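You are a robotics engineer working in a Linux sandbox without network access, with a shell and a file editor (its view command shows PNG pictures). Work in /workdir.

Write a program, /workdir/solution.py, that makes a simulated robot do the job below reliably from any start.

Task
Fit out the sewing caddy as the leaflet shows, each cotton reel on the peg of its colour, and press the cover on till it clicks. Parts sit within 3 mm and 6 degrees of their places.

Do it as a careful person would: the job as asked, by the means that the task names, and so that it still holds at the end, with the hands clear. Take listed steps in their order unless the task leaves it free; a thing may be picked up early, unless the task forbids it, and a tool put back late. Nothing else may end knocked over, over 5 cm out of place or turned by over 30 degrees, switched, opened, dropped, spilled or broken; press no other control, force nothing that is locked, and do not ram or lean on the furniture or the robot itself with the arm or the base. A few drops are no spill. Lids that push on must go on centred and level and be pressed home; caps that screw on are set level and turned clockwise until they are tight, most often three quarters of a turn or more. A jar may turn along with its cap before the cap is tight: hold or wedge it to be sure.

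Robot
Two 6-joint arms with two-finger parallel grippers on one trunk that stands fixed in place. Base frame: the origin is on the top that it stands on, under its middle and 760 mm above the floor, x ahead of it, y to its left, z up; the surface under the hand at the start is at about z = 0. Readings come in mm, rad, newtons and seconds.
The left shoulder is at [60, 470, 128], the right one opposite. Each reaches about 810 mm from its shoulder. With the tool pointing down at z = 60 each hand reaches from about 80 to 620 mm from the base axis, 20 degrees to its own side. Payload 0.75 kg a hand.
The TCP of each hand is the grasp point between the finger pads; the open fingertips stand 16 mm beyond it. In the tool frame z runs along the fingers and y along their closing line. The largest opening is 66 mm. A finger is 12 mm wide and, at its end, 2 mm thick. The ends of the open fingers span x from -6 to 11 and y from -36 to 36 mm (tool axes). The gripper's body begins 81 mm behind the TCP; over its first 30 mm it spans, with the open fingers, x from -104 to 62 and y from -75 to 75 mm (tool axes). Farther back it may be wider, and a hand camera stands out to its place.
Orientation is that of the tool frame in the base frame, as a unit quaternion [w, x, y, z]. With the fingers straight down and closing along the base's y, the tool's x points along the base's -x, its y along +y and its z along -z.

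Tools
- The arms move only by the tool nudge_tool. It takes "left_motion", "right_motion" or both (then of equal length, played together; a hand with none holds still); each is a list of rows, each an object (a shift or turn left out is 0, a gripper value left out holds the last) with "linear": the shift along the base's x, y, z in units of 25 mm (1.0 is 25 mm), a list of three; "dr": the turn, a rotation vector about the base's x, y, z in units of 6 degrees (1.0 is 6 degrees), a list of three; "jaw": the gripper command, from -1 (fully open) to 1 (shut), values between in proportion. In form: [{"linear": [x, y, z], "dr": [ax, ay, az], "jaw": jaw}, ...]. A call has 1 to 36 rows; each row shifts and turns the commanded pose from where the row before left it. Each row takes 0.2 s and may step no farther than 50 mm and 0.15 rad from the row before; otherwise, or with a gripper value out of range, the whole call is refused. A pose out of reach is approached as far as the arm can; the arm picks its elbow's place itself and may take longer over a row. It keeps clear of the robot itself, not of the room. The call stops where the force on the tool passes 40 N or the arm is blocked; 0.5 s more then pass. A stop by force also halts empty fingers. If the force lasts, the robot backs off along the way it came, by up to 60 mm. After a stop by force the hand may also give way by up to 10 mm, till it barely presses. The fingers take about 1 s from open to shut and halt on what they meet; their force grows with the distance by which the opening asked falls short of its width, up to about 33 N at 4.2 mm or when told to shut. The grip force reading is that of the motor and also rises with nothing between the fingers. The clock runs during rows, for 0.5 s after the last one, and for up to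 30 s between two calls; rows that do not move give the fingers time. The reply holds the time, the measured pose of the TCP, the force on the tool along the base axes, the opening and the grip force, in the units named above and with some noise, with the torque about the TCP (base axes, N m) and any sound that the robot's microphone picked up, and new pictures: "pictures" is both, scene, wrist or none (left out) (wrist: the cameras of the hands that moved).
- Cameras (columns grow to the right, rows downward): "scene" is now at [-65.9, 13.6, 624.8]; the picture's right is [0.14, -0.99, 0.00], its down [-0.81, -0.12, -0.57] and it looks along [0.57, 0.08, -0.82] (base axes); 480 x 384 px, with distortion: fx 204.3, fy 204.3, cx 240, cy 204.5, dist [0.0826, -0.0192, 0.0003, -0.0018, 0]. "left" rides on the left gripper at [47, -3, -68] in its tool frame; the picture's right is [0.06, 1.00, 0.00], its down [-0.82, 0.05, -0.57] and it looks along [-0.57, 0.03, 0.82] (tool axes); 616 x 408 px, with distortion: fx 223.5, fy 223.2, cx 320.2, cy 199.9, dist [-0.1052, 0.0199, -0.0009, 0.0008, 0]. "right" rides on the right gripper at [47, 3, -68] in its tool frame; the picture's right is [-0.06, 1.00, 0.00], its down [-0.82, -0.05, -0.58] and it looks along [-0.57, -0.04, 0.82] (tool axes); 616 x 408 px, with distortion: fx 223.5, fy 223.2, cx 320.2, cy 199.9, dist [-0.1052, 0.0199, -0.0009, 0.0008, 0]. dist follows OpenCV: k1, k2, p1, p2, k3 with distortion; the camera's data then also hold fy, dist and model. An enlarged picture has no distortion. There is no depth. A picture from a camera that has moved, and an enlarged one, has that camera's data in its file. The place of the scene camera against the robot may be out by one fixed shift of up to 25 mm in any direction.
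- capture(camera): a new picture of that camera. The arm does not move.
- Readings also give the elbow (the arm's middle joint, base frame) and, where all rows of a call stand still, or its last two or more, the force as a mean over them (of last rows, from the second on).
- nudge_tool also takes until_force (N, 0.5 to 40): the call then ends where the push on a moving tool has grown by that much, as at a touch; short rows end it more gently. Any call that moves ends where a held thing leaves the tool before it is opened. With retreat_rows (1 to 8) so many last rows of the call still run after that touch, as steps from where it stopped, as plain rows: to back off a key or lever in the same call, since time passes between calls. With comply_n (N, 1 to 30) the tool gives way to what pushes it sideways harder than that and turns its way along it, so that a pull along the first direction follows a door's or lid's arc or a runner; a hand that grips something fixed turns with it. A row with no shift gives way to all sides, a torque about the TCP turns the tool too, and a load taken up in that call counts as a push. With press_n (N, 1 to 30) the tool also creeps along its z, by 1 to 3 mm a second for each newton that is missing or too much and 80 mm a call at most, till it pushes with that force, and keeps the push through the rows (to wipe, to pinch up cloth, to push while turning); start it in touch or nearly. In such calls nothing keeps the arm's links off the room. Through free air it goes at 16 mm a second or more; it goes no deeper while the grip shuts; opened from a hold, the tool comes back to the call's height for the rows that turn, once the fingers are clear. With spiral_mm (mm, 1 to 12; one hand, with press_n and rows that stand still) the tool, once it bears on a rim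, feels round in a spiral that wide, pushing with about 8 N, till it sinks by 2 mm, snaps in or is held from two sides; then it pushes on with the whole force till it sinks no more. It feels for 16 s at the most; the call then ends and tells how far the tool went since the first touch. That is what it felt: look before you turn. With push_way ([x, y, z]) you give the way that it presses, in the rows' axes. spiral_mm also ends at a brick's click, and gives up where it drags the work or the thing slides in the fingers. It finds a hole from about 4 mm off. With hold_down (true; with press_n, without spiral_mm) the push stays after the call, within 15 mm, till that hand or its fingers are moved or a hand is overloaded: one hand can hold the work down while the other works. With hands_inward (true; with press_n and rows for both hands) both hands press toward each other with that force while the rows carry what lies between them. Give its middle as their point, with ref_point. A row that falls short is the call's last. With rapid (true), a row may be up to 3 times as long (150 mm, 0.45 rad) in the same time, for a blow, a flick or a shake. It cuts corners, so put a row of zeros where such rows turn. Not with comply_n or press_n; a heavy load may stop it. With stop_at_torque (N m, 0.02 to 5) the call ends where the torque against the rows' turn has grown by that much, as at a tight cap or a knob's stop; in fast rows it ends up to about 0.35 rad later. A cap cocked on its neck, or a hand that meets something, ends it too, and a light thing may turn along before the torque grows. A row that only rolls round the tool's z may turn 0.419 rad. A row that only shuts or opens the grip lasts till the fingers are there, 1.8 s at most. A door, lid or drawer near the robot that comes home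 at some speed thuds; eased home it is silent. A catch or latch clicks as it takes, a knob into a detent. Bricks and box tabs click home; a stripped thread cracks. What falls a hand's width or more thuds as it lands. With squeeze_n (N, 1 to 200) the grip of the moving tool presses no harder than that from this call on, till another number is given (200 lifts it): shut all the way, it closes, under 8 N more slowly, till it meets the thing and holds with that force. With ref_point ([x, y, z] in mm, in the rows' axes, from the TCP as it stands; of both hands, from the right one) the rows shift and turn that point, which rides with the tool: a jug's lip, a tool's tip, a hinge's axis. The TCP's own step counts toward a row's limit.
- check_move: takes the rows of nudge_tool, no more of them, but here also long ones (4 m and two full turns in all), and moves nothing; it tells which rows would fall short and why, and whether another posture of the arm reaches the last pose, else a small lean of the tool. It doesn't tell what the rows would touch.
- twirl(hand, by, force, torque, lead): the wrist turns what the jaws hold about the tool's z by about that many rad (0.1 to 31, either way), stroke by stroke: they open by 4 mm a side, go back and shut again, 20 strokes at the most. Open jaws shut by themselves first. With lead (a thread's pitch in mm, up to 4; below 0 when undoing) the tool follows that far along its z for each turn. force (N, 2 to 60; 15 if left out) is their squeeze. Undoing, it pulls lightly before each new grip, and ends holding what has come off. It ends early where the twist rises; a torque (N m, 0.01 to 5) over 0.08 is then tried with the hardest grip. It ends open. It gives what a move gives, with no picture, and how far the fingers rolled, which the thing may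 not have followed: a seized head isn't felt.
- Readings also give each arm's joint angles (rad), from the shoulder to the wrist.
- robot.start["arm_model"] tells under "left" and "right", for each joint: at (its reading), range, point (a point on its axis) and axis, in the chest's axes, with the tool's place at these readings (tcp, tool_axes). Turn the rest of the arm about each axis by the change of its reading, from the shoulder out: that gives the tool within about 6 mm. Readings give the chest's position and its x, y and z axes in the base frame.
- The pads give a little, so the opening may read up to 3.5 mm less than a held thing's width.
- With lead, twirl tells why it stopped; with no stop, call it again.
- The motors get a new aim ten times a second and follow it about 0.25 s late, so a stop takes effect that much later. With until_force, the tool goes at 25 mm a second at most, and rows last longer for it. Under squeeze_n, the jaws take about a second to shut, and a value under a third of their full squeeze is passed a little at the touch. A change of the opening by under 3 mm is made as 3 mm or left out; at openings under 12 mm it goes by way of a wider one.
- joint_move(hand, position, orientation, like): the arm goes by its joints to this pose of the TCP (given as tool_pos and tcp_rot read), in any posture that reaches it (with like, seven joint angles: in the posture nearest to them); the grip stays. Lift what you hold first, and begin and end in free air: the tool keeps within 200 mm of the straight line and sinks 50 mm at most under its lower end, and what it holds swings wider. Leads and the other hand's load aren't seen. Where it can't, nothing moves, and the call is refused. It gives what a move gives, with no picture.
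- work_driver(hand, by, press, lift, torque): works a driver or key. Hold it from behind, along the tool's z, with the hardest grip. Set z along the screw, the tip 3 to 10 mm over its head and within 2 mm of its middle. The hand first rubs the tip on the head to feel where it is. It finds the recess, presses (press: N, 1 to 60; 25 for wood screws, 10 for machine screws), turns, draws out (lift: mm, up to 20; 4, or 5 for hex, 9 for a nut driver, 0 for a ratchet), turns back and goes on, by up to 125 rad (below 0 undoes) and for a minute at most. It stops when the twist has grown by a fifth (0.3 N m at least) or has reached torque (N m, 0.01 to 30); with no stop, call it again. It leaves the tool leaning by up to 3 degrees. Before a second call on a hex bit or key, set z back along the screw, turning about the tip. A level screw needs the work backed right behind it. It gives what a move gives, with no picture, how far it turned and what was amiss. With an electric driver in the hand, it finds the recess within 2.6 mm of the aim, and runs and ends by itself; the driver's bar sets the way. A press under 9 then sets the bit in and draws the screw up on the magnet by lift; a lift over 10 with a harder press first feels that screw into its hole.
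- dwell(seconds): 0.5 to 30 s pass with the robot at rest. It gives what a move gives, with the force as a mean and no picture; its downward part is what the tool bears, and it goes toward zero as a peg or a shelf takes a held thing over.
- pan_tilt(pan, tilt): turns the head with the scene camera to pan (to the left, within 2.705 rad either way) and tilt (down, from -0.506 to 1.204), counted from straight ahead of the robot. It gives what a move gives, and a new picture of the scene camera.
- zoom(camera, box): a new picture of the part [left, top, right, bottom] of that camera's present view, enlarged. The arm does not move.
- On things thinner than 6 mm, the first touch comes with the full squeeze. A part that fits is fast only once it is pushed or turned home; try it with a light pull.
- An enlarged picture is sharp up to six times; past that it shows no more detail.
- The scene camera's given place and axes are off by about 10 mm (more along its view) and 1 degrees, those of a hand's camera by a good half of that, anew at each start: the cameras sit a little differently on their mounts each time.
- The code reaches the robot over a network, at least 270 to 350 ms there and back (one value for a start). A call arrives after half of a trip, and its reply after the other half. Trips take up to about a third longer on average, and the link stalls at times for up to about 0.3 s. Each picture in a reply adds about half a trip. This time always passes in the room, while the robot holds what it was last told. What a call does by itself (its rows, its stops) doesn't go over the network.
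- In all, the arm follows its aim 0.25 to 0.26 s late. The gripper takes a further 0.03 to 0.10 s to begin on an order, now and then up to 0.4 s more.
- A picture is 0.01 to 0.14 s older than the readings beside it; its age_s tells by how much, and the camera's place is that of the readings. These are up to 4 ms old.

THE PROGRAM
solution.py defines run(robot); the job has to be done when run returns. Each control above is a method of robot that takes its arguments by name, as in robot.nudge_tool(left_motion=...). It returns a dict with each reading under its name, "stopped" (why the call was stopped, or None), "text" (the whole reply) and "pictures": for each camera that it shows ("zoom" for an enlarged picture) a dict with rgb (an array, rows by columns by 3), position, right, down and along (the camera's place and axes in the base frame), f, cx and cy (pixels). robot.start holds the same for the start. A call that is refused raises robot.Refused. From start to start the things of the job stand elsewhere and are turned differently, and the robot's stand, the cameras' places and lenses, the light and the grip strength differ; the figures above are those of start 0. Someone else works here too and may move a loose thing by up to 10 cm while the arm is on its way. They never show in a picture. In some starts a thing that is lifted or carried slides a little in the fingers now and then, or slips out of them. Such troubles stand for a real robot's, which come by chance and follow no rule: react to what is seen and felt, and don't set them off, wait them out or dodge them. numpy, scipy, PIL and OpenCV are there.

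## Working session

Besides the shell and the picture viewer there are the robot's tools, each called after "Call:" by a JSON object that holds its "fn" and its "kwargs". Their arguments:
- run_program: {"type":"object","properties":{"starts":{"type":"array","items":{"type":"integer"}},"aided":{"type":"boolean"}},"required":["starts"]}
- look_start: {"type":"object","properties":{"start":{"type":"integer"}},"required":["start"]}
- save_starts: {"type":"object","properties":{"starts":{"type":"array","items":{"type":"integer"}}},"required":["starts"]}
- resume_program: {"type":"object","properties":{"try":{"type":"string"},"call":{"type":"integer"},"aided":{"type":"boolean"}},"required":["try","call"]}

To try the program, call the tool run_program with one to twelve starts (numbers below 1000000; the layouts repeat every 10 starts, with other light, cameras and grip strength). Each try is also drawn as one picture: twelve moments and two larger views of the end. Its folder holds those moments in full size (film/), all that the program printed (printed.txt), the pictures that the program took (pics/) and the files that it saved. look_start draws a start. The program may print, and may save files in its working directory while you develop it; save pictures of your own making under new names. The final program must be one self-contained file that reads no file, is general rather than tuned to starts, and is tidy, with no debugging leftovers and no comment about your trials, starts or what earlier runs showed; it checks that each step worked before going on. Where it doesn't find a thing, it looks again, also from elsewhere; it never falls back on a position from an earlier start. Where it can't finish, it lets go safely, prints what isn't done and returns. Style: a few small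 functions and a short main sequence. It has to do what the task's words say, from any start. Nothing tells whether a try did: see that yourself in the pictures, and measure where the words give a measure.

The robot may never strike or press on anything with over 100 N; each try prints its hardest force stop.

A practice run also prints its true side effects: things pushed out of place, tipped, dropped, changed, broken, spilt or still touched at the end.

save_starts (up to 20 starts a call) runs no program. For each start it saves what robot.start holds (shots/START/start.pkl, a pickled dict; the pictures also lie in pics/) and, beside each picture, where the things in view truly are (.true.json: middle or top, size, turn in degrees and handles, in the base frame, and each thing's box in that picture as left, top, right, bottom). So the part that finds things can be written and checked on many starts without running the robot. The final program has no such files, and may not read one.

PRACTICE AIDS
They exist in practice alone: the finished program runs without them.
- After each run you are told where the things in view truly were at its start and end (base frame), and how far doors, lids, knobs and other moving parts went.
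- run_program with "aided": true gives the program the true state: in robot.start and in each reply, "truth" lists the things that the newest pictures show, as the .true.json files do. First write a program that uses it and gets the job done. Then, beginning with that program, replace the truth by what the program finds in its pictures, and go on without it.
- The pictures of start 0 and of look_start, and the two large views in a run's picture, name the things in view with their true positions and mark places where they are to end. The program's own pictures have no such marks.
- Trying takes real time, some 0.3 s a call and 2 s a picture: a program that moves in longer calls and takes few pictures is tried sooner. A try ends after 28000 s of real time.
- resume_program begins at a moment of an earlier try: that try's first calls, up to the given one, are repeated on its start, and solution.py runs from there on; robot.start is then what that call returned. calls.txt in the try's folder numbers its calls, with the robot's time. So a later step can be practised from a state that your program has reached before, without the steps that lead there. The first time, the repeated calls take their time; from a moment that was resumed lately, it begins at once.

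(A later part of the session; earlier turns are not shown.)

```bash
cd /workdir; cat src/60_bench.py src/70_handle.py src/90_main.py
```

```text
# ---------------------------------------------------------------- keeping track of the parts

class Retry(Exception):
    """Something is not as expected; the step is to be begun anew after a look at the bench."""


class Bench:
    """The arms, the head's view, and where the parts are believed to be."""

    def __init__(self, robot):
        self.robot, self.head, self.heights, self.load = robot, None, None, None
        self.arms = [Arm(robot, side) for side in ('left', 'right')]
        self.done, self.loose = [], []      # kinds and poses of the parts
        self.failed, self.vacant = [], []   # grips that failed, and places where the part was not

    @property
    def todo(self):
        return LEAFLET[len(self.done):]

    def things(self):
        """Shapes and poses of the tray and of all parts but the one being handled."""
        return [(TRAY, np.eye(4))] + [(kind.shape, T) for kind, T in self.done + self.loose]

    def maps(self):
        return relief(self.heights, self.things())

    def follow_tray(self, shot):
        """Corrects the head's pose from its picture, as the tray has some play in its jig."""
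        found = fit([shot], TRAY, np.eye(4), spread(1.5, 1.5, .01, .01, .01, .5))
        if found.share > .5 and found.count > 60:
            self.head.camera = shot.camera = inverse(found.pose) @ shot.camera
        return found.share > .3

    def follow_rack(self, shot):
        """Measures the rack anew, as it has some play on its pins."""
        rack = self.done[0][1]
        shot.blockers = [thing for thing in shot.blockers if thing[1] is not rack]
        found = fit([shot], RACK.shape, RACK_SEAT, spread(1, 1, .2, .1, .1, .5), rack, (4, 3, 2, 2))
        if found.share > .5 and found.count > 50:
            self.done[0] = RACK, found.pose

    def seat(self, step):
        """Where a part belongs; reels follow the rack."""
        if step.kind in REELS.values():
            return self.done[0][1] @ inverse(RACK_SEAT) @ step.seat
        return step.seat

    def survey(self, next_part=None):
        """Looks over the whole bench with the arms away; the next part's pose may be known."""
        for arm in self.arms:
            park(arm)
        shot, wanted = mosaic(self.robot, self.head, WORK_AREA), [step.kind for step in self.todo]
        self.loose = [] if next_part is None else [(wanted.pop(0), next_part)]
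        shot.blockers = self.things()[1:]
        if not self.follow_tray(shot):
            raise Unfinished('the tray has left its place')
        shot.blockers = []
        found, explained = recognise(shot, wanted, self.things() + self.vacant)
        self.loose += found
        self.heights = ground(self.arms, shot, explained)

    def sweep(self, kind):
        """Seeks a part that the head does not see with the hands' cameras, place after place."""
        maps = self.maps()
        for x, y in OUTLOOKS:
            arm = self.arms[y < -100]
            park(self.arms[y >= -100])
            views = np.array([viewpoint((x, y, 0), arm.bearing((x, y, 0)), lean * DEG, 190)
                              for lean in range(-10, 60, 10)])
            travel(arm, views[np.argmax(arm.reach(views) < 560)], maps, opening=WIDEST)
            shot = arm.look(points=around(pose((x, y, 0)), 110, 110, 30))
            for _, T in recognise(shot, [kind], self.things() + self.vacant)[0]:
                return T
        self.vacant = []
        raise Retry(f'the {kind.name} was not found')

    def claim(self, kind):
        """Takes a part of this kind off the list of loose ones and gives its pose."""
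        for k, (other, _) in enumerate(self.loose):
            if other is kind:
                return self.loose.pop(k)[1]
        return self.sweep(kind)


def refine(shots, kind, T, cov):
    """A part's pose from close pictures: sought in a coarse copy of one, then fitted in all."""
    size = min(np.linalg.norm(kind.half) + 15, 75)
    rough = search(shots[0].patch(T[:3, 3], size, 1.8), kind.shape, T, cov, 800, 2)
    best = fit(shots, kind.shape, T, cov, T, (7, 5, 4, 3, 3), close=True)
    steps = np.random.default_rng(0).multivariate_normal(np.zeros(6), cov / 3, 6)
    for start in [rough.pose] + [moved(T, step) for step in steps]:
        found = fit(shots, kind.shape, T, cov, start, (7, 5, 4, 3, 3), close=True)
        if found.count * found.share > 1.1 * best.count * best.share:
            best = found
        if best.share > .55:
            break
    return best


def match(shot, kind, T, cov, least=.48):
    """The pose of a part that should be near pose T in a close picture; None if it is not there."""
    found = refine([shot], kind, T, cov)
    there = found.share > least and shot.agreement(kind.shape, found.pose) > .12
    return found.pose if there else None


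def confirm(bench, arm, kind, T, cov, least=.48):
    return match(arm.look(bench.things(), around(T, *kind.half + 12)), kind, T, cov, least)


def sight(bench, arm, kind, T):
    """The pose of a loose part that was seen at pose T; it may lie higher, on other things."""
    for rise in (0, 12, 24, 36, 48):
        height = max(clearance(kind, T), 0) + rise
        guess, cov = resting(kind, T, bench.head.eye, height), spread(4, 4, 2, 1, 1, 2)
        shot = arm.look(bench.things(), around(guess, *kind.half + (22 if kind.round else 12)))
        if kind.round:
            merit, better = identify(shot, kind, apply(guess, kind.mark[2]), 14, height)
            guess = better if merit > kind.least else guess
            cov = slack(kind, guess, 2, 2, .5 if guess[2, 2] > .998 else 4)
        found = match(shot, kind, guess, cov)
        if found is not None:
            return found
    bench.vacant.append((kind.shape, T))
    raise Retry(f'the {kind.name} is not where it was')


def in_hand(arm, kind, held, shots):
    """The pose of the held part in the tool's frame, measured anew; it may have slid."""
    tool = arm.tool
    lever = np.cross(np.eye(3), held[:3, 3] - PINCH).T
    J = np.block([[tool[:3, :3], tool[:3, :3] @ lever], [np.zeros((3, 3)), tool[:3, :3]]])
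    found = refine(shots, kind, tool @ held, J @ spread(2, .7, 2, 1, 5, 1.5) @ J.T)
    if found.share < .5:
        found = max(found, refine(shots, kind, tool @ held, J @ spread(5, .7, 5, 2, 15, 3) @ J.T),
                    key=lambda other: other.count * other.share)
    if kind.round and found.share < .42:
        raise Retry(f'the {kind.name} lies askew in the fingers')
    return inverse(tool) @ found.pose


# ---------------------------------------------------------------- handling the parts

def travel(arm, goal, maps, load=np.zeros((0, 3)), **options):
    """Goes to a pose by as small a detour, up and toward the shoulder, as keeps clear of all."""
    def detour(T, size):
        inward = (arm.shoulder - T[:3, 3]) * [1, 1, 0]
        return pose(size * Z + unit(inward) * np.clip(np.linalg.norm(inward) - 380, 0, size)) @ T

    def risk(path):
        return np.maximum(10 - room(body, arm.tools(path), maps[:1]), 0).sum() + .3 * len(path)

    body = np.r_[hand_points(max(arm.opening, options.get('opening', 0))), load]
    paths = [arm.route([detour(arm.tool, size), detour(goal, size), goal], 32)
             for size in (30, 60, 120)]
    if arm.follow(min([arm.route([goal], 32), *paths], key=risk), **options):
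        raise Retry('the arm was stopped on its way')


def lift(arm, kind, held):
    """Raises the held part till it passes over everything."""
    T = arm.tool @ held
    arm.go(raised(arm.tool, max(CLEAR - T[2, 3] + kind.depth(T), 0)), pace=16)


def holds(arm, kind):
    return max(kind.width - 7, EMPTY) < arm.opening < kind.width + 3


def check_grip(arm, kind):
    if not holds(arm, kind):
        raise Retry(f'the {kind.name} is not in the fingers')


def approach(bench, kind, T, seat):
    """Brings a hand near a part and looks at it; gives the plan for the pose seen from there."""
    maps = bench.maps()
    way = plan(bench.arms, kind, T, seat, maps, bench.failed)
    for _ in range(6):
        if not np.isfinite(way.cost):
            break
        arm = way.arm
        park(bench.arms[arm is bench.arms[0]])
        travel(arm, backed_off(way.start @ way.grasp), maps, opening=min(kind.width + 12, WIDEST))
        T = sight(bench, arm, kind, T)
        if arm.refuses(way.start @ way.grasp):
            bench.failed.append(way.start @ way.grasp)
        way = plan([arm], kind, T, seat, maps, bench.failed)
        rest = gap(arm.tool, backed_off(way.start @ way.grasp))
        if np.linalg.norm(rest * [1, 1, 1, 60, 60, 60]) < 25:
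            break
    return way


def pick(bench, kind, way):
    """Lowers the hand round the part, with a last look at it, grips it and lifts it."""
    if not np.isfinite(way.cost):
        bench.vacant.append((kind.shape, way.start))
        raise Retry(f'the {kind.name} cannot be gripped')
    arm, goal = way.arm, way.start @ way.grasp
    arm.go(raised(goal, headroom(goal)), raised(goal, 25))
    T = confirm(bench, arm, kind, way.start, slack(kind, way.start, 1.5, 1.5, 1), least=.33)
    if T is None:
        raise Retry(f'the {kind.name} has been moved')
    goal = pose(T[:3, 3] - way.start[:3, 3]) @ goal
    bench.failed.append(goal)
    if arm.go(raised(goal, 12), goal, pace=12) or not arm.settle(goal, PINCH, 1.2):
        raise Retry(f'the hand does not get round the {kind.name}')
    arm.grip(0)
    if not holds(arm, kind):
        arm.grip(min(kind.width + 12, WIDEST))
        raise Retry(f'the {kind.name} could not be gripped')
    bench.failed.pop()
    bench.load = kind, way
    lift(arm, kind, inverse(way.grasp))
    check_grip(arm, kind)


def look_at_seat(bench, arm, kind, held):
    """Calibrates the arm on the caddy and measures the held part in the same view."""
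    check_grip(arm, kind)
    things = bench.things()
    wide = arm.look([*things[1:], (kind.shape, arm.tool @ held)])
    arm.calibrate(wide, TRAY)
    box = around(arm.tool @ held, *kind.half + 8)
    shots = [wide, arm.look(things, box)]
    wide.camera = shots[1].camera
    if kind in REELS.values():
        bench.follow_rack(wide)
    wide.blockers = shots[1].blockers
    if not kind.round:
        shots.append(enlarge(bench.robot, bench.head, box))
        shots[2].blockers = [*wide.blockers, (HAND_BODY, arm.tool), (kind.shape, arm.tool @ held)]
        if kind is not COVER:
            bench.follow_tray(shots[2])
        shots[2].blockers.pop()
    return in_hand(arm, kind, held, shots)


def misfit(kind, T, seat):
    """By how much a part is off its seat: mm across, mm in height, and degrees."""
    step = gap(seat, T)
    turn = np.arccos(min(T[:3, 2] @ seat[:3, 2], 1)) if kind.round else np.linalg.norm(step[3:])
    return np.array([np.linalg.norm(step[:2]), step[2], turn / DEG])


def carry(bench, kind, way):
    """Takes the held part to above its place."""
    above = raised(way.seat, CLEAR - way.seat[2, 3] + kind.depth(way.seat))
    load = apply(inverse(way.grasp), kind.shape.quads[::3, 0])
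    travel(way.arm, above @ way.grasp, bench.maps(), load)


def lower(arm, goal, foot, depth):
    """Lowers a part's foot in short steps while it gets on in line; gives the height left."""
    arm.sink((apply(arm.tool, foot) - apply(goal, foot))[2] - max(depth - 9, -2))
    before = depth + 1.5
    while True:
        miss = apply(arm.tool, foot) - apply(goal, foot)
        if miss[2] > before - 3 or before < 6 or np.linalg.norm(miss[:2]) > 5:
            return miss[2]
        before = miss[2]
        arm.go(raised(goal, max(before - 10, -4)), pace=8, free=False)


def press_home(arm):
    """Presses ever harder on the cover; tells whether its latches were heard."""
    arm.heard = ''
    for force in (26, 32, 38):
        arm.press(force)
        if 'snap' in arm.heard or 'click' in arm.heard:
            return True
    return False


def insert(bench, step, way):
    """Steers the held part into its seat, aiming a little differently after each miss."""
    arm, kind = way.arm, step.kind
    spin, span = inverse(bench.seat(step)) @ way.seat, 0 if kind.round else kind.half[1]
    aims = np.random.default_rng(0).normal(size=(6 if kind.round else 15, 6))
    aims *= [.7, .7, 0, 0, 0, .7 / max(span, 50)]
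    aims[:2] = 0
    allowed = (4, max(step.depth - 8, 3), 10) if kind.round else (4, 3 + (kind is COVER), 7)
    held = look_at_seat(bench, arm, kind, inverse(way.grasp))
    for offset in aims:
        arm.go(raised(bench.seat(step) @ spin, step.depth + 6) @ inverse(held), pace=16)
        held = look_at_seat(bench, arm, kind, held)
        if kind.round and (abs(misfit(kind, way.grasp @ held, np.eye(4))) > (10, 10, 25)).any():
            raise Retry(f'the {kind.name} has slid too far in the fingers')
        seat, foot = bench.seat(step) @ spin, apply(held, -kind.half[2] * Z)
        goal = moved(seat, offset) @ inverse(held)
        arm.settle(raised(goal, step.depth + 3), foot, .6, span)
        if lower(arm, goal, foot, step.depth) < step.depth - 2.5:
            held = look_at_seat(bench, arm, kind, held)
            seated = (misfit(kind, arm.tool @ held, seat) < allowed).all()
            if seated and (kind is not COVER or press_home(arm)):
                return
        arm.go(raised(arm.tool, step.depth + 6 + gap(arm.tool @ held, seat)[2]), pace=8, free=False)
    raise Retry(f'the {kind.name} does not go in')


def rehearse(bench, start, seat):
    """Calibrates the arm in its posture for the cover, which will then hide the caddy."""
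    maps = bench.maps()
    way = plan(bench.arms, COVER, start, seat, maps)
    park(bench.arms[way.arm is bench.arms[0]])
    for height in (60, 15):
        travel(way.arm, raised(way.seat @ way.grasp, height), maps, opening=WIDEST)
        way.arm.calibrate(way.arm.look(bench.things()[1:]), TRAY)


def let_go(bench, arm, kind):
    arm.grip(kind.width + 5)
    bench.load = None
    arm.go(raised(arm.tool, headroom(arm.tool)), pace=16)


def sits(kind, T, seat):
    return T is not None and (abs(misfit(kind, T, seat)) < (4, 4, 6)).all()


def inspect(bench, step, turns):
    """Looks at a part's seat from several sides; gives the part's pose if it is there or nearly."""
    kind, seat, maps, T = step.kind, bench.seat(step), bench.maps(), None
    arm = min(bench.arms, key=lambda arm: np.linalg.norm(arm.shoulder - seat[:3, 3]))
    for turn in turns:
        heading = arm.bearing(seat[:3, 3]) + turn * DEG
        view = viewpoint(seat[:3, 3], heading, 20 * DEG, 75 + kind.half[1] / 3)
        travel(arm, view, maps, opening=WIDEST)
        arm.calibrate(arm.look(bench.things()[1:]), TRAY)
        T = confirm(bench, arm, kind, seat, slack(kind, seat, 1.5, 2, 2), least=.55)
        if sits(kind, T, seat):
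            break
    return T if T is not None and T[2, 3] > seat[2, 3] - 4 else None


def set_down(bench, kind, way):
    """Sets the held part down where the plan says."""
    carry(bench, kind, way)
    way.arm.go(raised(way.seat @ way.grasp, -1), pace=12, free=False)
    let_go(bench, way.arm, kind)


def stopover(bench, kind, T, seat):
    """The cost of going by way of the board's free part, and the best pose for the part there."""
    def cost(stop):
        return sum(plan(bench.arms, kind, *leg, maps).cost for leg in ((T, stop), (stop, seat)))

    maps = bench.maps()
    free = np.uint8(abs(maps[-1] - BOARD_TOP) < 1) * (GRID[..., 0] < 150) * (GRID[..., 1] > 0)
    spot = GRID[np.unravel_index(cv2.distanceTransform(free, cv2.DIST_L2, 3).argmax(), free.shape)]
    ways = [pose()] + [pose(turn=k * np.pi / 4 * Z) @ pose(turn=np.pi / 2 * Y) for k in range(8)]
    stops = [pose((*spot, BOARD_TOP + kind.depth(way))) @ way for way in ways]
    return min(((cost(stop), stop) for stop in stops), key=first)


def stand_clear(bench):
    """Sets down whatever is still held, where it was taken from, and parks the arms."""
    if bench.load:
        kind, way = bench.load
        with contextlib.suppress(Retry):
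            check_grip(way.arm, kind)
            lift(way.arm, kind, inverse(way.grasp))
            set_down(bench, kind, way._replace(seat=way.start))
        if bench.load:
            bench.load = None
            way.arm.grip(way.arm.opening + 8)
    for arm in bench.arms:
        if arm.tool[2, 3] < 200:
            arm.go(raised(arm.tool, headroom(arm.tool)), pace=16, free=False)
        arm.anchor(arm.q)
        park(arm)


# ---------------------------------------------------------------- the job

def fetch(bench, kind, seat):
    """Picks up a part, by way of a stopover if it lies badly; gives the plan for it."""
    start = bench.claim(kind)
    if kind is COVER:
        rehearse(bench, start, seat)
    way = approach(bench, kind, start, seat)
    if way.cost > 6 and kind.round:
        cost, stop = stopover(bench, kind, way.start, seat)
        if cost + 2 < way.cost:
            way = approach(bench, kind, way.start, stop)
            pick(bench, kind, way)
            set_down(bench, kind, way)
            way = approach(bench, kind, way.seat, seat)
    pick(bench, kind, way)
    return way


def fit_part(bench, step):
    """Fits a part, and gives the pose in which it is seen to stay."""
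    kind = step.kind
    way = fetch(bench, kind, bench.seat(step))
    carry(bench, kind, way)
    insert(bench, step, way)
    let_go(bench, way.arm, kind)
    if kind is COVER:
        return way.seat
    T = confirm(bench, way.arm, kind, way.seat, slack(kind, way.seat, 1.5, 2, 2))
    if not sits(kind, T, way.seat):
        raise Retry(f'the {kind.name} does not sit right')
    return T


def complete(bench, step):
    """Tries a step of the leaflet until it is done, looking at all anew after each trouble."""
    bench.failed, bench.vacant, trouble = [], [], None
    for attempt in range(8):
        try:
            if trouble:
                stand_clear(bench)
                T = inspect(bench, step, (-10 * attempt, 10 * attempt + 20))
                if step.kind is not COVER and sits(step.kind, T, bench.seat(step)):
                    return T
                bench.survey(T)
            return fit_part(bench, step)
        except Retry as retry:
            trouble = retry
    raise Unfinished(trouble)


def run(robot):
    bench = Bench(robot)
    try:
        bench.head = get_ready(robot, bench.arms)
        bench.survey()
        for step in LEAFLET:
            bench.done.append((step.kind, complete(bench, step)))
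    except (Unfinished, robot.Refused) as trouble:
        print(f'Stopped: {trouble}. Not fitted:', ', '.join(step.kind.name for step in bench.todo))
    with contextlib.suppress(Unfinished, robot.Refused):
        stand_clear(bench)
```

```bash
cd /workdir; cat src/30_vision.py src/35_find.py
```

```text
# ---------------------------------------------------------------- seeing

Fit = namedtuple('Fit', 'pose share count info')


def likeness(rgb, colour):
    """How well pixels match a colour index (or an array of them), from 0 to 1."""
    hsv = cv2.cvtColor(rgb.reshape(-1, 1, 3), cv2.COLOR_RGB2HSV).reshape(rgb.shape)
    hue, width, low, high = np.moveaxis(RANGES[colour], -1, 0)
    margins = ((width - abs((hsv[..., 0] - hue + 180) % 360 - 180)) / 5,
               (hsv[..., 1] - low) / .12, (high - hsv[..., 1]) / .12, (hsv[..., 2] - 15) / 12)
    return np.prod([np.clip(m + .5, 0, 1) for m in margins], axis=0)


def contrast(inside, outside, colour):
    """How well pairs of pixels match the two sides of an edge of a colour, from -1 to 1."""
    like = likeness(inside, colour)
    step = np.clip(6 * np.log((inside.sum(axis=-1) + 24) / (outside.sum(axis=-1) + 24)), -1, 1)
    plain = like - likeness(outside, colour)
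    white, grey = np.maximum(plain, like * step), like * abs(step) ** .5
    return np.select([colour == DARK, colour == WHITE, colour == LIGHT, colour >= GREY],
                     [-step, white, like * step, grey], plain)


class Shot:
    """A picture, the pose of its camera, and the things that may hide others in it."""

    def __init__(self, picture, camera, gains=np.ones(3)):
        rgb = np.float32(picture['rgb'])
        burnt = np.clip((rgb - 240) / 15, 0, 1)
        rgb = np.float32(rgb * (gains + burnt * (max(gains) - gains)))
        self.rgb = cv2.GaussianBlur(rgb, (0, 0), .7)
        self.size = np.array(self.rgb.shape[1::-1])
        self.f = np.array([picture['f'], picture.get('fy', picture['f'])])
        self.middle = np.array([picture['cx'], picture['cy']]) - .5
        self.dist = np.array(picture.get('dist', np.zeros(5)), float)
        self.camera, self.gains, self.blockers = camera, gains, []

    @property
    def eye(self):
        return self.camera[:3, 3]

    def project(self, points):
        local = (points - self.eye) @ self.camera[:3, :3]
        ab = local[..., :2] / np.maximum(local[..., 2:], 1e-3)
        ab /= np.maximum(1, np.linalg.norm(ab, axis=-1, keepdims=True) / 2.2)
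        a, b = ab[..., 0], ab[..., 1]
        k1, k2, p1, p2 = self.dist[:4]
        r2 = a * a + b * b
        k = 1 + k1 * r2 + k2 * r2 * r2 + 2 * p1 * b + 2 * p2 * a
        return self.middle + self.f * np.stack([a * k + p2 * r2, b * k + p1 * r2], axis=-1)

    def on_level(self, pixels, z):
        """The points at height z that show at these pixels."""
        ab = cv2.undistortPoints((pixels[:, None] - self.middle) / self.f, np.eye(3), self.dist)
        rays = np.c_[ab[:, 0], np.ones(len(ab))] @ self.camera[:3, :3].T
        return self.eye + rays * (z - self.eye[2]) / rays[:, 2:]

    def within(self, pixels, margin=3):
        return ((pixels > margin) & (pixels < self.size - 1 - margin)).all(axis=-1)

    def sample(self, pixels):
        return cv2.remap(self.rgb, pixels.astype(np.float32), None, cv2.INTER_LINEAR,
                         borderMode=cv2.BORDER_REPLICATE)

    def patch(self, point, half, scale):
        """A small picture that looks right at a point: half mm each way, scale px to the mm."""
        along, n = unit(point - self.eye), int(half * scale)
        right = unit(np.cross(self.camera[:3, 1], along))
        camera = self.camera.copy()
        camera[:3, :3] = np.c_[right, np.cross(along, right), along]
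        steps = (np.arange(-2 * n, 2 * n) + .5) / (2 * scale)
        pixels = self.project(point + steps[:, None, None] * camera[:3, 1] + steps[:, None] * right)
        rgb = cv2.resize(self.sample(pixels), (2 * n, 2 * n), interpolation=cv2.INTER_AREA)
        f = scale * np.linalg.norm(point - self.eye)
        patch = Shot({'rgb': rgb, 'f': f, 'cx': n, 'cy': n}, camera)
        patch.blockers = self.blockers
        return patch

    def paint(self, things, window):
        """Draws things within a window of pixels: the face at each pixel, and those faces."""
        faces = []
        for shape, T in things:
            front = shape.facing(apply(inverse(T), self.eye))
            faces.append((apply(T, shape.quads[front]), shape.normal[front] @ T[:3, :3].T,
                          shape.colour[:-1][front]))
        quads, normals, colours = map(np.concatenate, zip(*faces))
        depth, corners = (quads - self.eye) @ self.camera[:3, 2], self.project(quads)
        drawn = ((corners.max(axis=1) > window[0]) & (corners.min(axis=1) < window[1])).all(axis=1)
        drawn = np.flatnonzero(drawn & (depth.min(axis=1) > 1))
        canvas = np.full(self.rgb.shape[:2], -1, np.int32)
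        corners = np.round(corners * 8).astype(np.int32)
        for i in drawn[np.argsort(-depth[drawn].max(axis=1))]:
            cv2.fillConvexPoly(canvas, corners[i], int(i), shift=3)
        return canvas, np.r_[quads[:, 0], [Z]], np.r_[normals, [0 * Z]], np.r_[colours, NONE]

    def index(self, pixels):
        return tuple(np.round(np.clip(pixels, 0, self.size - 1)).astype(int).T[::-1])

    def edges(self, shape, T, close=False):
        """The edges of a shape at pose T that stand out in this picture, in the shape's frame."""
        edges = shape.edges(apply(inverse(T), self.eye), close)
        points = apply(T, edges[0])
        pixels, _, out = self.frame(points, edges[1] @ T[:3, :3].T)
        seen = self.within(pixels)
        if seen.any():
            window = pixels[seen].min(axis=0) - 3, pixels[seen].max(axis=0) + 3
            canvas, corner, normal, colour = self.paint([(shape, T)] + self.blockers, window)
            for side in (-2, 0, 2):
                face = canvas[self.index(pixels + side * out)]
                seen &= ((corner[face] - points) * normal[face]).sum(axis=1) < (3 if side else .8)
            seen &= (colour[face] != edges[2]) | (edges[2] >= DARK) | close
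        return tuple(column[seen] for column in edges)

    def frame(self, points, tangents):
        """Pixels of edge points, and the picture's directions along and out of the edges."""
        pixels = self.project(points)
        along = unit(self.project(points + .1 * tangents) - pixels)
        return pixels, along, along[..., ::-1] * [-1, 1]

    def offsets(self, edges, T, reach, close=False):
        """How far out from each expected edge the real one lies (px), and if there is one."""
        points, tangents, colours = edges
        pixels, along, out = self.frame(apply(T, points), tangents @ T[:3, :3].T)
        steps = np.arange(-reach - 2, reach + 2.1, .5)
        line = pixels[:, None] + steps[:, None] * out[:, None]
        rgb = sum(self.sample(line + k * along[:, None]) for k in (-1.3, 0, 1.3)) / 3
        slope = np.linalg.norm(rgb[:, 6:-2] - rgb[:, 2:-6], axis=2)
        slope /= 2 * rgb.mean(axis=(1, 2))[:, None] + 20
        score = slope * (contrast(rgb[:, :-8], rgb[:, 8:], colours[:, None]) + .6 * close)
        steps = steps[4:-4]
        before, peak, after = slope[:, :-2], slope[:, 1:-1], slope[:, 2:]
        score = (score * np.exp(-(steps / reach) ** 2))[:, 1:-1] * (peak >= before) * (peak > after)
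        k = np.arange(len(points)), score.argmax(axis=1)
        fine = (before[k] - after[k]) / np.minimum(before[k] - 2 * peak[k] + after[k], -1e-9) / 4
        found = (score[k] > .04) & self.within(pixels)
        return steps[1 + k[1]] + np.clip(fine, -.25, .25), found, out

    def scores(self, shape, T, guesses, width):
        """How well the shape's coloured edges fit the picture at each of many poses like T."""
        points, tangents, colours = shape.edges(apply(inverse(T), self.eye))
        use = np.flatnonzero(colours != ANY)
        use, scores = use[::len(use) // 250 + 1], []
        for some in np.array_split(guesses, len(guesses) // 1000 + 1):
            turns, places = some[:, :3, :3].transpose(0, 2, 1), some[:, None, :3, 3]
            pixels, _, out = self.frame(points[use] @ turns + places, tangents[use] @ turns)
            inside, outside = self.sample(pixels - width * out), self.sample(pixels + width * out)
            score = contrast(inside, outside, colours[use])
            scores.append((score * self.within(pixels)).mean(axis=1))
        return np.concatenate(scores)

    def matching(self, shape, T):
        """The pixels at which the shape should show, its colours there, and how well they agree."""
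        canvas, _, _, colours = self.paint([(shape, T)] + self.blockers, (0, self.size))
        mask = (canvas >= 0) & (canvas < shape.facing(apply(inverse(T), self.eye)).sum())
        colours = np.minimum(colours[canvas[mask]], ANY)
        return mask, colours, likeness(self.rgb[mask], colours) if mask.any() else np.zeros(0)

    def agreement(self, shape, T):
        _, colours, like = self.matching(shape, T)
        return like[colours < ANY].sum() / max((colours < ANY).sum(), 1)

    def showing(self, shape, T):
        """A mask of the pixels that the shape explains."""
        mask, _, like = self.matching(shape, T)
        mask[mask] = like > .3
        return cv2.dilate(np.uint8(mask), np.ones((5, 5)))


def fit(shots, shape, prior, cov, start=None, reaches=(7, 5, 3, 2), close=False):
    """The pose at which the shape's edges best match the pictures, given a rough one."""
    T, stiff = prior if start is None else start, np.linalg.inv(cov)
    for n, reach in enumerate(reaches):
        if n in (0, len(reaches) - 2):
            edges = [shot.edges(shape, T, close) for shot in shots]
        rows, errors, total = [np.zeros((0, 6))], [np.zeros(0)], 0
        for shot, seen in zip(shots, edges):
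            if len(seen[0]):
                offset, found, out = shot.offsets(seen, T, reach, close)
                points = apply(T, seen[0][found])
                slope = np.stack([((shot.project(points + .01 * e) - shot.project(points))
                                   * out[found]).sum(axis=1) * 100 for e in (X, Y, Z)], axis=1)
                rows.append(np.c_[slope, np.cross(points - T[:3, 3], slope)])
                errors.append(offset[found])
                total += len(found)
        rows, errors, step = np.concatenate(rows), np.concatenate(errors), np.zeros(6)
        for scale in np.array([1, .5, .3, .3]) * reach:
            weight = 1 / (1 + ((errors - rows @ step) / scale) ** 2) ** 2
            info = rows.T @ (rows * weight[:, None])
            step = np.linalg.solve(info + stiff, rows.T @ (weight * errors) + stiff @ gap(T, prior))
        T = moved(T, step)
    count = int((abs(errors - rows @ step) < 1).sum())
    return Fit(T, count / max(total, 1), count, info)


def search(shot, shape, prior, cov, draws=1500, tries=4):
    """As fit, where the rough pose may be too far off for its edges to be found from there."""
    steps = np.random.default_rng(0).multivariate_normal(np.zeros(6), cov, draws)
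    guesses = poses(prior[:3, 3] + steps[:, :3],
                    Rotation.from_rotvec(steps[:, 3:]) * Rotation.from_matrix(prior[:3, :3]))
    starts = [prior, *guesses[np.argsort(-shot.scores(shape, prior, guesses, 4))[:tries]]]
    return max((fit([shot], shape, prior, cov, start, (10, 7, 5, 3, 2)) for start in starts),
               key=lambda found: found.count * found.share)


# ---------------------------------------------------------------- finding things

BOARD = np.array([[-100, -365], [245, 327]])
BOARD_TOP = 9.2
WORK_AREA = np.mgrid[-310:331:160, -420:521:235, 0:61:60].reshape(3, -1).T
OUTLOOKS = ((0, 0), (0, 230), (170, 230), (170, 400), (0, 400), (-170, 180), (170, 0), (-120, -60),
            (100, -250), (-80, -250))
TILTS = [pose(turn=2 * np.pi * k / count * Z) @ pose(turn=tilt * DEG * Y)
         for tilt, count in ((0, 1), (20, 8), (42, 12), (65, 16), (90, 24)) for k in range(count)]


def floor_under(point):
    return BOARD_TOP * ((point[..., :2] > BOARD[0]) & (point[..., :2] < BOARD[1])).all(axis=-1)


def in_work_area(point):
    """Whether a point lies in reach before the leaflet and the robot."""
    x, y = point[..., 0], point[..., 1]
    near, far = np.where(y > 80, -300, -190), np.where(y > 150, 325, 255)
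    return (x > near) & (x < far) & (y > -420) & (y < 520)


def white_balance(shot):
    """The gains that make the board's mat a middle grey in a picture of the caddy."""
    points = np.mgrid[-90:235:8, -150:320:8, 9:10].reshape(3, -1).T
    pixels = shot.project(points)
    rgb = shot.sample(pixels[shot.within(pixels)][None])[0]
    rgb = rgb[rgb.min(axis=1) > .6 * rgb.max(axis=1)]
    tint = np.median(rgb / rgb.mean(axis=1, keepdims=True), axis=0)
    return shot.gains * [127, 130, 133] / tint / np.median(rgb)


def grain(rgb, *maps):
    """Edges as complex numbers: the size tells how clear each is, the angle is twice its own."""
    layers = np.dstack([np.log(rgb + 8), *(cv2.GaussianBlur(m, (0, 0), .8) / 2 for m in maps)])
    gx, gy = (cv2.Sobel(layers, -1, *order) for order in ((1, 0), (0, 1)))
    edge = ((gx + 1j * gy) ** 2).sum(axis=2)
    return edge / (abs(edge) + .5)


def showy(rgb, colour):
    """How well each pixel shows a colour; white has to be brighter than the mat."""
    if colour == DARK:
        light = np.log(rgb.sum(axis=2) + 24)
        return np.clip(4 * (cv2.GaussianBlur(light, (0, 0), 4) - light), 0, 1)
    bright = np.minimum(rgb.max(axis=2) / 150, 1) ** 2 if colour in (WHITE, GREY) else 1
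    return likeness(rgb, colour) * bright


def blobs(shot, kind, most, explained):
    """Points at the middles of the clearest patches that have a part's colour and size."""
    def blurred(layer, width):
        layer = cv2.resize(np.float32(layer * (1 - explained)), None, fx=1 / 3, fy=1 / 3,
                           interpolation=cv2.INTER_AREA)
        return cv2.GaussianBlur(layer, (0, 0), width * radius)

    colour, radius, _ = kind.mark
    radius *= shot.f[0] / np.linalg.norm(shot.on_level(shot.size[None] / 2, 0) - shot.eye) / 3
    like = showy(shot.rgb, colour)
    response = blurred(like, .6) - blurred(like, 1.5)
    if colour == GREY:   # grey is common, so edges that run all ways count instead
        edges = grain(shot.rgb)
        aligned = np.hypot(blurred(edges.real, .75), blurred(edges.imag, .75))
        response = blurred(abs(edges), .75) - aligned
        response *= np.minimum(3 * blurred(like, .55), 1)
    peaks = (response == cv2.dilate(response, np.ones((int(radius) + 3,) * 2))) & (response > .04)
    pixels = np.argwhere(peaks)[np.argsort(-response[peaks])][:, ::-1] * 3. + 1
    points = shot.on_level(pixels, 20) if len(pixels) else np.zeros((0, 3))
    return points[in_work_area(points)][:most]


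class Window:
    """The edges and colours round a point of a picture, over which a part's likeness is slid."""

    def __init__(self, shot, kind, point, reach):
        self.kind, self.scale = kind, 1.2
        self.shot = shot.patch(point, np.linalg.norm(kind.half) * 1.7 + reach, self.scale)
        self.colours = np.unique(kind.shape.colour[kind.shape.spot_face])
        maps = [showy(self.shot.rgb, c) for c in self.colours]
        edges = grain(self.shot.rgb, *(m for m, c in zip(maps, self.colours) if c < DARK))
        self.maps = np.float32([edges.real, edges.imag, *maps])

    def slide(self, T, reach):
        """The merit of the best shift of pose T across the view, and the shifted pose."""
        shape, n = self.kind.shape, int(reach * self.scale)
        windows = np.lib.stride_tricks.sliding_window_view(self.maps, (2 * n + 1,) * 2, (1, 2))

        def total(channels, pixels, weights):
            us, vs = np.clip(np.round(pixels).astype(int) - n, 0, windows.shape[1] - 1).T
            return np.maximum(np.tensordot(np.float32(weights), windows[channels, vs, us], 1), 0)

        eye = apply(inverse(T), self.shot.eye)
        points, tangents, _ = shape.edges(eye)
        pixels, _, out = self.shot.frame(apply(T, points), tangents @ T[:3, :3].T)
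        angle, merit = (out @ [1, 1j]) ** 2, 1
        lengthwise = (angle * angle.sum().conj()).real > 0
        for some in (lengthwise, ~lengthwise):
            merit *= total(np.repeat([0, 1], some.sum()), np.tile(pixels[some], (2, 1)),
                           np.r_[angle.real[some], angle.imag[some]] / some.sum()) ** .5
        weight = (unit(eye - shape.spot) * shape.normal[shape.spot_face]).sum(axis=1)
        seen = weight > .2
        colour = np.searchsorted(self.colours, shape.colour[shape.spot_face[seen]])
        weight = weight[seen] / np.sqrt(np.bincount(colour, weight[seen]))[colour]
        pixels = self.shot.project(apply(T, shape.spot[seen]))
        merit *= total(2 + colour, pixels, weight / weight.sum()) ** 1.5
        merit *= min(len(out) / self.kind.outline, 1) ** .5
        v, u = np.unravel_index(merit.argmax(), merit.shape)
        return merit.max(), pose(self.shot.camera[:3, :2] @ [u - n, v - n] / self.scale) @ T


def clearance(kind, T):
    """How far a part's lowest point lies over the board or the desk."""
    return T[2, 3] - kind.depth(T) - floor_under(T[:3, 3])


def resting(kind, T, eye, height):
    """Pose T, slid along the line of sight until the part has this clearance."""
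    T, ray = T.copy(), T[:3, 3] - eye
    for _ in range(2):
        T[:3, 3] += ray * (height - clearance(kind, T)) / ray[2]
    return T


def slack(kind, T, shift, height, tilt):
    """The covariance of a part's rough pose; a round part's turn about its axis does not show."""
    cov = spread(shift, shift, height, tilt, tilt, tilt)
    if kind.round:
        cov[3:, 3:] -= .999 * cov[3, 3] * np.outer(T[:3, 2], T[:3, 2])
    return cov


def identify(shot, kind, point, reach=12, height=0):
    """The merit and the pose with which a round part best explains the picture near a point."""
    def rated(T, reach):
        merit, T = window.slide(T, reach)
        leaning = .9 - .06 * kind.half[2] / kind.half[0]
        return merit * (1.1 if T[2, 2] > .998 else 1 if abs(T[2, 2]) < .15 else leaning), T

    window = Window(shot, kind, point, reach)
    guesses = [pose(point - T[:3, :3] @ kind.mark[2]) @ T for T in TILTS]
    rough = [rated(resting(kind, T, shot.eye, height), reach) for T in guesses]
    results = [(0, rough[0][1])]
    for k, (merit, T) in enumerate(rough[:1] + sorted(rough[1:], key=first, reverse=True)[:3]):
        if merit > .08:
            T = resting(kind, T, shot.eye, height)
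            cov = slack(kind, T, 4, 2, 8 if k else .2)
            found = fit([shot.patch(T[:3, 3], 45, 1.6)], kind.shape, T, cov, reaches=(4, 3, 2, 2))
            results.append((rated(found.pose, 1)[0] * found.share ** .3, found.pose))
    return max(results, key=first)


def first(pair):
    return pair[0]


def long_parts(shot, kind, explained):
    """Merits and poses of a long part, tried beside every long straight edge in the picture."""
    _, beside, ridge = kind.mark
    grey = cv2.normalize(np.log(shot.rgb[..., 0] + 8), None, 0, 255, cv2.NORM_MINMAX, cv2.CV_8U)
    ends = cv2.createLineSegmentDetector().detect(grey)[0].reshape(-1, 2, 2).astype(float)
    ends = ends[explained[shot.index(ends.mean(axis=1))] == 0]
    ends = shot.on_level(ends.reshape(-1, 2), kind.foot + kind.half[2] + ridge[2]).reshape(-1, 2, 3)
    grid = np.array([(side * beside + x, y, 0)
                     for side in (1, -1) for x in (-2, 0, 2) for y in range(-84, 85, 4)])
    rough, tried = [], []
    for a, b in ends:
        if np.linalg.norm(b - a) > max(kind.half[1] / 6, 14) and in_work_area((a + b) / 2):
            across = np.arctan2(*(b - a)[1::-1]) + np.pi / 2
            for turn in across + np.arange(2 // len(kind.turns)) * np.pi:
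                T = pose((a + b) / 2 - ridge, turn * Z)
                guesses = poses(apply(T, grid), Rotation.from_rotvec([turn * Z] * len(grid)))
                scores = shot.scores(kind.shape, T, guesses, 2)
                rough.append((scores.max(), guesses[scores.argmax()]))
    for _, T in sorted(rough, key=first, reverse=True):
        if len(tried) < 16 and all(np.linalg.norm(gap(T, other)[:3]) > 4 for other in tried):
            tried.append(T)
            found = fit([shot], kind.shape, T, spread(4, 4, 1, .3, .3, 2), reaches=(6, 4, 3, 2))
            merit = found.share * shot.agreement(kind.shape, found.pose)
            yield merit * in_work_area(found.pose[:3, 3]), found.pose


def recognise(shot, wanted, known):
    """Finds the wanted parts, where the known things do not already explain the picture."""
    explained, wanted, found = np.zeros(shot.rgb.shape[:2], np.uint8), list(wanted), []
    for shape, T in known:
        explained |= shot.showing(shape, T)
    coloured = [kind for kind in wanted if kind.round and kind is not BOBBIN]
    for group in ([RACK], [COVER], [LONG], [SHORT], coloured, [BOBBIN]):
        candidates = []
        for kind in filter(wanted.__contains__, dict.fromkeys(group)):
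            if kind.round:
                points = blobs(shot, kind, 24 if kind is BOBBIN else 6, explained)
                candidates += [(*identify(shot, kind, point), kind) for point in points]
            else:
                candidates += [(*pair, kind) for pair in long_parts(shot, kind, explained)]
        for merit, T, kind in sorted(candidates, key=first, reverse=True):
            if kind in wanted and merit > kind.least:
                own = shot.showing(kind.shape, T)
                if (own & explained).sum() < .5 * own.sum():
                    wanted.remove(kind)
                    found.append((kind, T))
                    explained |= own
    return found, explained
```

```bash
cd /workdir; cat hooks.py grid.py ed.py t55.py t57.py sm.py; cat lg.sh; ls runs | tail -5; cat solution.py
```

```text
"""dev hooks: logging, state dumps for resuming, overlays"""
import core, sys, pickle, numpy as np, os, time, traceback, warnings, json, functools
from core import *
from tools import overlay
warnings.simplefilter('ignore')
np.set_printoptions(precision=1,suppress=True,linewidth=190)
U=np.array([1,1,1,DEG,DEG,DEG]); MOVES=[]; RAW={}; S=dict(n=0,clock=0,step=0)
KINDS={s.kind.name:s.kind for s in LEAFLET}
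class Proxy:
    def __init__(s,r): s.r=r; s.start=r.start; s.Refused=r.Refused
    def __getattr__(s,name):
        f=getattr(s.r,name)
        def g(**k):
            out=f(**k); S['n']+=1; S['clock']=out.get('clock',S['clock']); S['last']=out
            for p in out.get('pictures',{}).values(): p['n']=S['n']
            if out.get('stopped'): log('STOPPED',name,out['stopped'])
            if out.get('heard'): log('SOUND',repr(out['heard']))
            return out
        return g
def log(*a):
    if os.path.abspath('.')!='/workdir': print('[%d]'%S['n'],*a,file=open('log.txt','a'))
def ids(o):
    if isinstance(o,Proxy): return 'robot'
    if isinstance(o,Kind): return 'k'+o.name
    if o is TRAY: return 'TRAY'
    if o is HAND_BODY: return 'HAND'
    if isinstance(o,Shape):
        for k in KINDS.values():
            if o is k.shape: return 's'+k.name
class P(pickle.Pickler):
    def persistent_id(s,o): return ids(o)
def dump(o,f):
    with open(f,'wb') as h: P(h).dump(o)
def load(f,robot=None):
    class Un(pickle.Unpickler):
        def persistent_load(s,i): return robot if i=='robot' else TRAY if i=='TRAY' else HAND_BODY if i=='HAND' else KINDS[i[1:]] if i[0]=='k' else KINDS[i[1:]].shape
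    return Un(open(f,'rb')).load()
def wrap(owner,name):
    def deco(g):
        f=getattr(owner,name); RAW.setdefault(name,f); setattr(owner,name,functools.wraps(f)(lambda *a,**k:g(f,*a,**k))); return g
    return deco
def hl(T): return '%.0f/%.0f'%(np.degrees(np.arctan2(-T[0,1],T[1,1])),np.degrees(np.arcsin(-T[2,0])))
def describe(p): return '%s%.1f %s>%s'%(p.arm.side[0],p.cost,hl(p.start@p.grasp),hl(p.seat@p.grasp))
def name_of(shape): return (ids(shape) or 'fing').replace(' ','_')
@wrap(Shot,'__init__')
def _(f,s,picture,*a,**k): f(s,picture,*a,**k); s.n=picture.get('n')
def pack(sh):
    d={k:v for k,v in sh.__dict__.items() if k!='rgb'}; d['blockers']=[(b if ids(b) else 2*float(abs(b.quads[0,0,1])),T) for b,T in sh.blockers]; return d
VERB=os.path.exists('/workdir/verbose')
@wrap(Arm,'follow')
def _(f,s,path,*a,**k):
    q0=s.q; bias=s.bias.copy(); r=f(s,path,*a,**k); miss=gap(s.tools(path[-1:])[0]@pose(PINCH),s.tool@pose(PINCH))/U
    MOVES.append(dict(n=S['n'],side=s.side,q0=q0,path=path,q=s.q,cmd=s.unchain(s.command)[0],stop=r,force=s.reply[s.side+'_force'],opening=s.opening,bias=bias,free=k.get('free',True)))
    if VERB: log('   move',len(path)-1,'by',gap(s.tools(path[:1])[0]@pose(PINCH),s.tools(path[-1:])[0]@pose(PINCH))[:3],'miss',miss,'F',np.array(s.reply[s.side+'_force']))
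    return r
@wrap(Arm,'grip')
def _(f,s,o,**k):
    a=s.tool; f(s,o,**k); log('  grip %.1f -> %.1f F%.0f'%(o,s.opening,s.reply[s.side+'_grasp_force']),'moved',(gap(a,s.tool)/U)[:3])
@wrap(Arm,'calibrate')
def _(f,s,shot,shape,**k):
    a=s.tool; r=f(s,shot,shape,**k)
    if VERB or not r: log('  calib',r,gap(a,s.tool)/U)
    return r
@wrap(core,'plan')
def _(f,*a,**k):
    p=f(*a,**k)
    if sys._getframe(2).f_code.co_name not in ('<lambda>','<genexpr>'): log('  plan',describe(p),'at',p.start[:3,3],'tilt %.0f'%np.degrees(np.arccos(np.clip(p.start[2,2],-1,1))))
    return p
@wrap(core,'refine')
def _(f,shots,kind,T,cov,*a,**k):
    r=f(shots,kind,T,cov,*a,**k); tag='%04d_%s'%(S['n'],kind.name.replace(' ','_'))
    log('  refine',kind.name,gap(T,r.pose)/U,'share %.2f n %d'%(r.share,r.count),'at',r.pose[:3,3],'axis',r.pose[:2,2]/DEG,'agree %.2f'%shots[-1].agreement(kind.shape,r.pose),'<'.join([n for n in (sys._getframe(i).f_code.co_name for i in range(2,6)) if n not in ('match','_','<lambda>')][:2]))
    os.makedirs('o',exist_ok=True); dump(([pack(s) for s in shots],kind,T,cov,r.pose),f'o/{tag}.pkl')
    return r
def state(bench):
    k=len(LEAFLET)-len(bench.todo); dump((bench,S['n']),'state_%02d_%d.pkl'%(k,S['n'])); dump(MOVES,'moves.pkl')
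@wrap(core,'fit_part')
def _(f,bench,step,*a):
    state(bench); log('== step',len(bench.done),step.kind.name,'t=%.0f'%S['clock']); return f(bench,step,*a)
def resume(robot,path):
    robot=Proxy(robot); bench,S['n']=load(path,robot); return bench

@wrap(Arm,'settle')
def _(f,s,goal,point,*a):
    n=S['n']; r=f(s,goal,point,*a); log('  settled in',S['n']-n,apply(s.tool,point)-apply(goal,point),'yaw %.1f'%(gap(goal,s.tool)[5]/DEG),'' if r else 'FAILED'); return r
@wrap(Arm,'ease')
def _(f,s,goal,point,**k):
    r=f(s,goal,point,**k)
    if k: log('  entered',apply(s.tool,point)-apply(goal,point),'F',np.array(s.reply[s.side+'_force']))
    return r

def _init(s,*a): Exception.__init__(s,*a); log('RETRY',*a)
Retry.__init__=_init
@wrap(core,'recognise')
def _(f,shot,wanted,known):
    r=f(shot,wanted,known); left=list(wanted)
    for k,T in r[0]: left.remove(k)
    log('  survey missing',[k.name for k in left],'found',[(k.name,*T[:3,3].round().astype(int).tolist(),int(np.degrees(np.arccos(np.clip(T[2,2],-1,1))))) for k,T in r[0]])
    cv2.imwrite('survey_%04d.jpg'%S['n'],np.uint8(np.clip(shot.rgb[...,::-1],0,255))); dump((pack(shot),wanted,known),'survey_%04d.pkl'%S['n'])
    return r
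@wrap(Arm,'press')
def _(f,s,force): f(s,force); log('  pressed',force,s.tool[:3,3])
def main(robot,path=None,steps=99):
    try: main2(robot,path,steps)
    finally: dump(MOVES,'moves.pkl'); log('END t=%.0f'%S['clock'])
def main2(robot,path,steps):
    if path is None: core.run(Proxy(robot))
    else:
        bench=resume(robot,path)
        try:
            for step in bench.todo[:steps]: bench.done.append((step.kind,core.complete(bench,step)))
        except Unfinished as e: print('stopped',e)
        stand_clear(bench)
@wrap(Arm,'sink')
def _(f,s,depth):
    f(s,depth); goal,point=S['goal']; log('  entered',apply(s.tool,point)-apply(goal,point),'F',np.array(s.reply[s.side+'_force']))
@wrap(core,'lower')
def _(f,*a):
    S['goal']=a[1:3]; n=S['n']; r=f(*a); log('  lowered in',S['n']-n,'left %.1f'%r); return r

"""practice harness: insertion success against aim offset"""
import hooks, core
from hooks import *
def main(robot, which, offsets):
    @wrap(core,'insert')
    def _(f,bench,step,way):
        k=len(bench.done)
        if k in which:
            arm,kind=way.arm,step.kind
            spin,span=inverse(bench.seat(step))@way.seat,0 if kind.round else kind.half[1]
            held=look_at_seat(bench,arm,kind,inverse(way.grasp))
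            for o in offsets(k):
                arm.go(raised(bench.seat(step)@spin,step.depth+6)@inverse(held),pace=16)
                held=look_at_seat(bench,arm,kind,held)
                if abs(misfit(kind,way.grasp@held,np.eye(4))[2])>12: break
                seat,foot=bench.seat(step)@spin,apply(held,-kind.half[2]*Z)
                goal=moved(seat,np.r_[o[0],o[1],0,0,0,0])@inverse(held)
                arm.settle(raised(goal,step.depth+3),foot,.6,span); s=gap(seat,arm.tool@held)/U; ok=False; g=None
                if lower(arm,goal,foot,step.depth)<step.depth-2.5:
                    held=look_at_seat(bench,arm,kind,held); g=gap(seat,arm.tool@held)/U; ok=g[2]<2.5
                log('GRID',k,arm.side[0],hl(way.seat@way.grasp),*o,int(ok),s,g)
                arm.go(raised(arm.tool,step.depth+6+gap(arm.tool@held,seat)[2]),pace=8,free=False)
            way=way._replace(grasp=inverse(held))
        f(bench,step,way)
        if k==max(which): let_go(bench,way.arm,step.kind); raise Unfinished('enough')
    hooks.main(robot)
def sub(f,a,b,n=1):
    import glob
    if not f.endswith('.py'): f=glob.glob(f'/workdir/src/{f}*.py')[0]
    s=open(f).read(); assert a in s,(f,a); open(f,'w').write(s.replace(a,b) if n==0 else s.replace(a,b,n))
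import re,glob,numpy as np,sys
from core import LEAFLET
np.set_printoptions(precision=1,suppress=True,linewidth=200)
D={}
for f in sorted(sum((glob.glob(f'runs/{p}*/log.txt') for p in sys.argv[1:]),[])):
    k=None; att=[]; side='l'
    for l in open(f):
        if '== step' in l: k=int(l.split()[3]); att=[]
        elif 'plan' in l: side=l.split()[2][0]
        elif 'settled' in l: st=np.array(re.search(r'\[([^\]]*)\] yaw',l)[1].split(),float)
        elif 'entered' in l: en=np.array(re.search(r'entered \[([^\]]*)\]',l)[1].split(),float); att.append([st,en])
        elif 'in_hand' in l: last=np.array(re.search(r'at \[([^\]]*)\]',l)[1].split(),float)
        elif 'grip' in l and 'grip 0.0' not in l and att:
            D.setdefault((k,side),[]).append((len(att),last-LEAFLET[k].seat[:3,3],att)); att=[]
for key in sorted(D):
    v=D[key]; n=np.array([x[0] for x in v]); off=np.array([x[1] for x in v])
    ok=np.array([x[2][-1][1][:2] for x in v]); bad=np.array([a[1][:2] for x in v for a in x[2][:-1]]).reshape(-1,2)
    print(key,LEAFLET[key[0]].kind.name[:9].ljust(9),'n',len(v),'tries %.2f max %d'%(n.mean(),n.max()),'seated',off.mean(0),'+-',off.std(0)[:2],'| entered ok',ok.mean(0),'bad',bad.mean(0) if len(bad) else '')
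import re,glob,sys,numpy as np
for k in (7,8,9,10,11,12,13,16,19):
    rows={}
    for f in sorted(glob.glob(f'runs/{sys.argv[1]}*/log.txt')):
        G={}
        for l in open(f):
            if f'GRID {k} ' in l:
                w=l.split(); G[float(w[5]),float(w[6])]=w[7]; tag=f[14:16]+w[3]+w[4]
        if G: rows[tag]=G
    if not rows: continue
    xs=sorted({x for G in rows.values() for x,_ in G}); ys=sorted({y for G in rows.values() for _,y in G})
    print('step',k,'x=',xs,list(rows))
    for y in ys[::-1]: print('%5.1f'%y,'   '.join(''.join({'1':'#','0':'.'}.get(G.get((x,y)),' ') for x in xs) for G in rows.values()))
"""sm.py RUN... : one line per step"""
import sys,re,glob
for pat in sys.argv[1:]:
  for run in sorted(glob.glob(f'runs/{pat}*')):
    out=[]; cur=None
    for l in open(run+'/log.txt'):
        n=int(re.match(r'\[(\d+)',l)[1]) if l[0]=='[' else 0
        if '== step' in l:
            m=re.search(r'step (\d+) (.*) t=',l); cur=[f'{m[1]}{m[2].split()[0][:4]}@{n}',0,[]]; out.append(cur)
        elif cur is None:
            if 'missing []' not in l and any(k in l for k in('missing','STOP','SOUND','False')): out.append(['pre',0,[l.split('found')[0].strip()]])
        elif 'entered' in l: cur[1]+=1
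        elif any(k in l for k in('RETRY','STOPPED','SOUND','FAILED')): cur[2].append(l.strip()[:130])
        elif 'missing' in l and 'missing []' not in l: cur[2].append(l.split('found')[0].strip())
        elif 'END' in l: cur[2].append(l.strip())
    print(run[5:],' '.join(c[0]+(f'x{c[1]}' if c[1]>1 else '')+(' {'+'; '.join(c[2])+'}' if c[2] else '') for c in out if c[1]!=1 or c[2]), open(run+'/printed.txt').read().strip()[-300:])
#!/bin/bash
# lg.sh RUN from to
f=/workdir/runs/$1/log.txt; [ -f $f ] || f=/workdir/runs/$1/printed.txt
awk -v a=$2 -v b=$3 -F'[][]' '$2>=a && $2<=b' $f | cut -c1-150 | sed 's/refine //; s/share //; s/  */ /g; s/\[ /[/g; s/ \]/]/g'
035_start56
035_start58
036_start53
036_start56
036_start58
import sys; sys.path.insert(0,'/workdir')
import grid, numpy as np
def offs(k):
    r=np.random.default_rng(k); s=1 if k<10 else .8
    a=[(x*s,y*s) for x in (-1.5,-.5,.5,1.5) for y in (-1.5,-.5,.5,1.5)]
    return [tuple(np.round(a[i],1)) for i in r.permutation(len(a))]
def run(robot): grid.main(robot,(7,9,11,12),offs)
```

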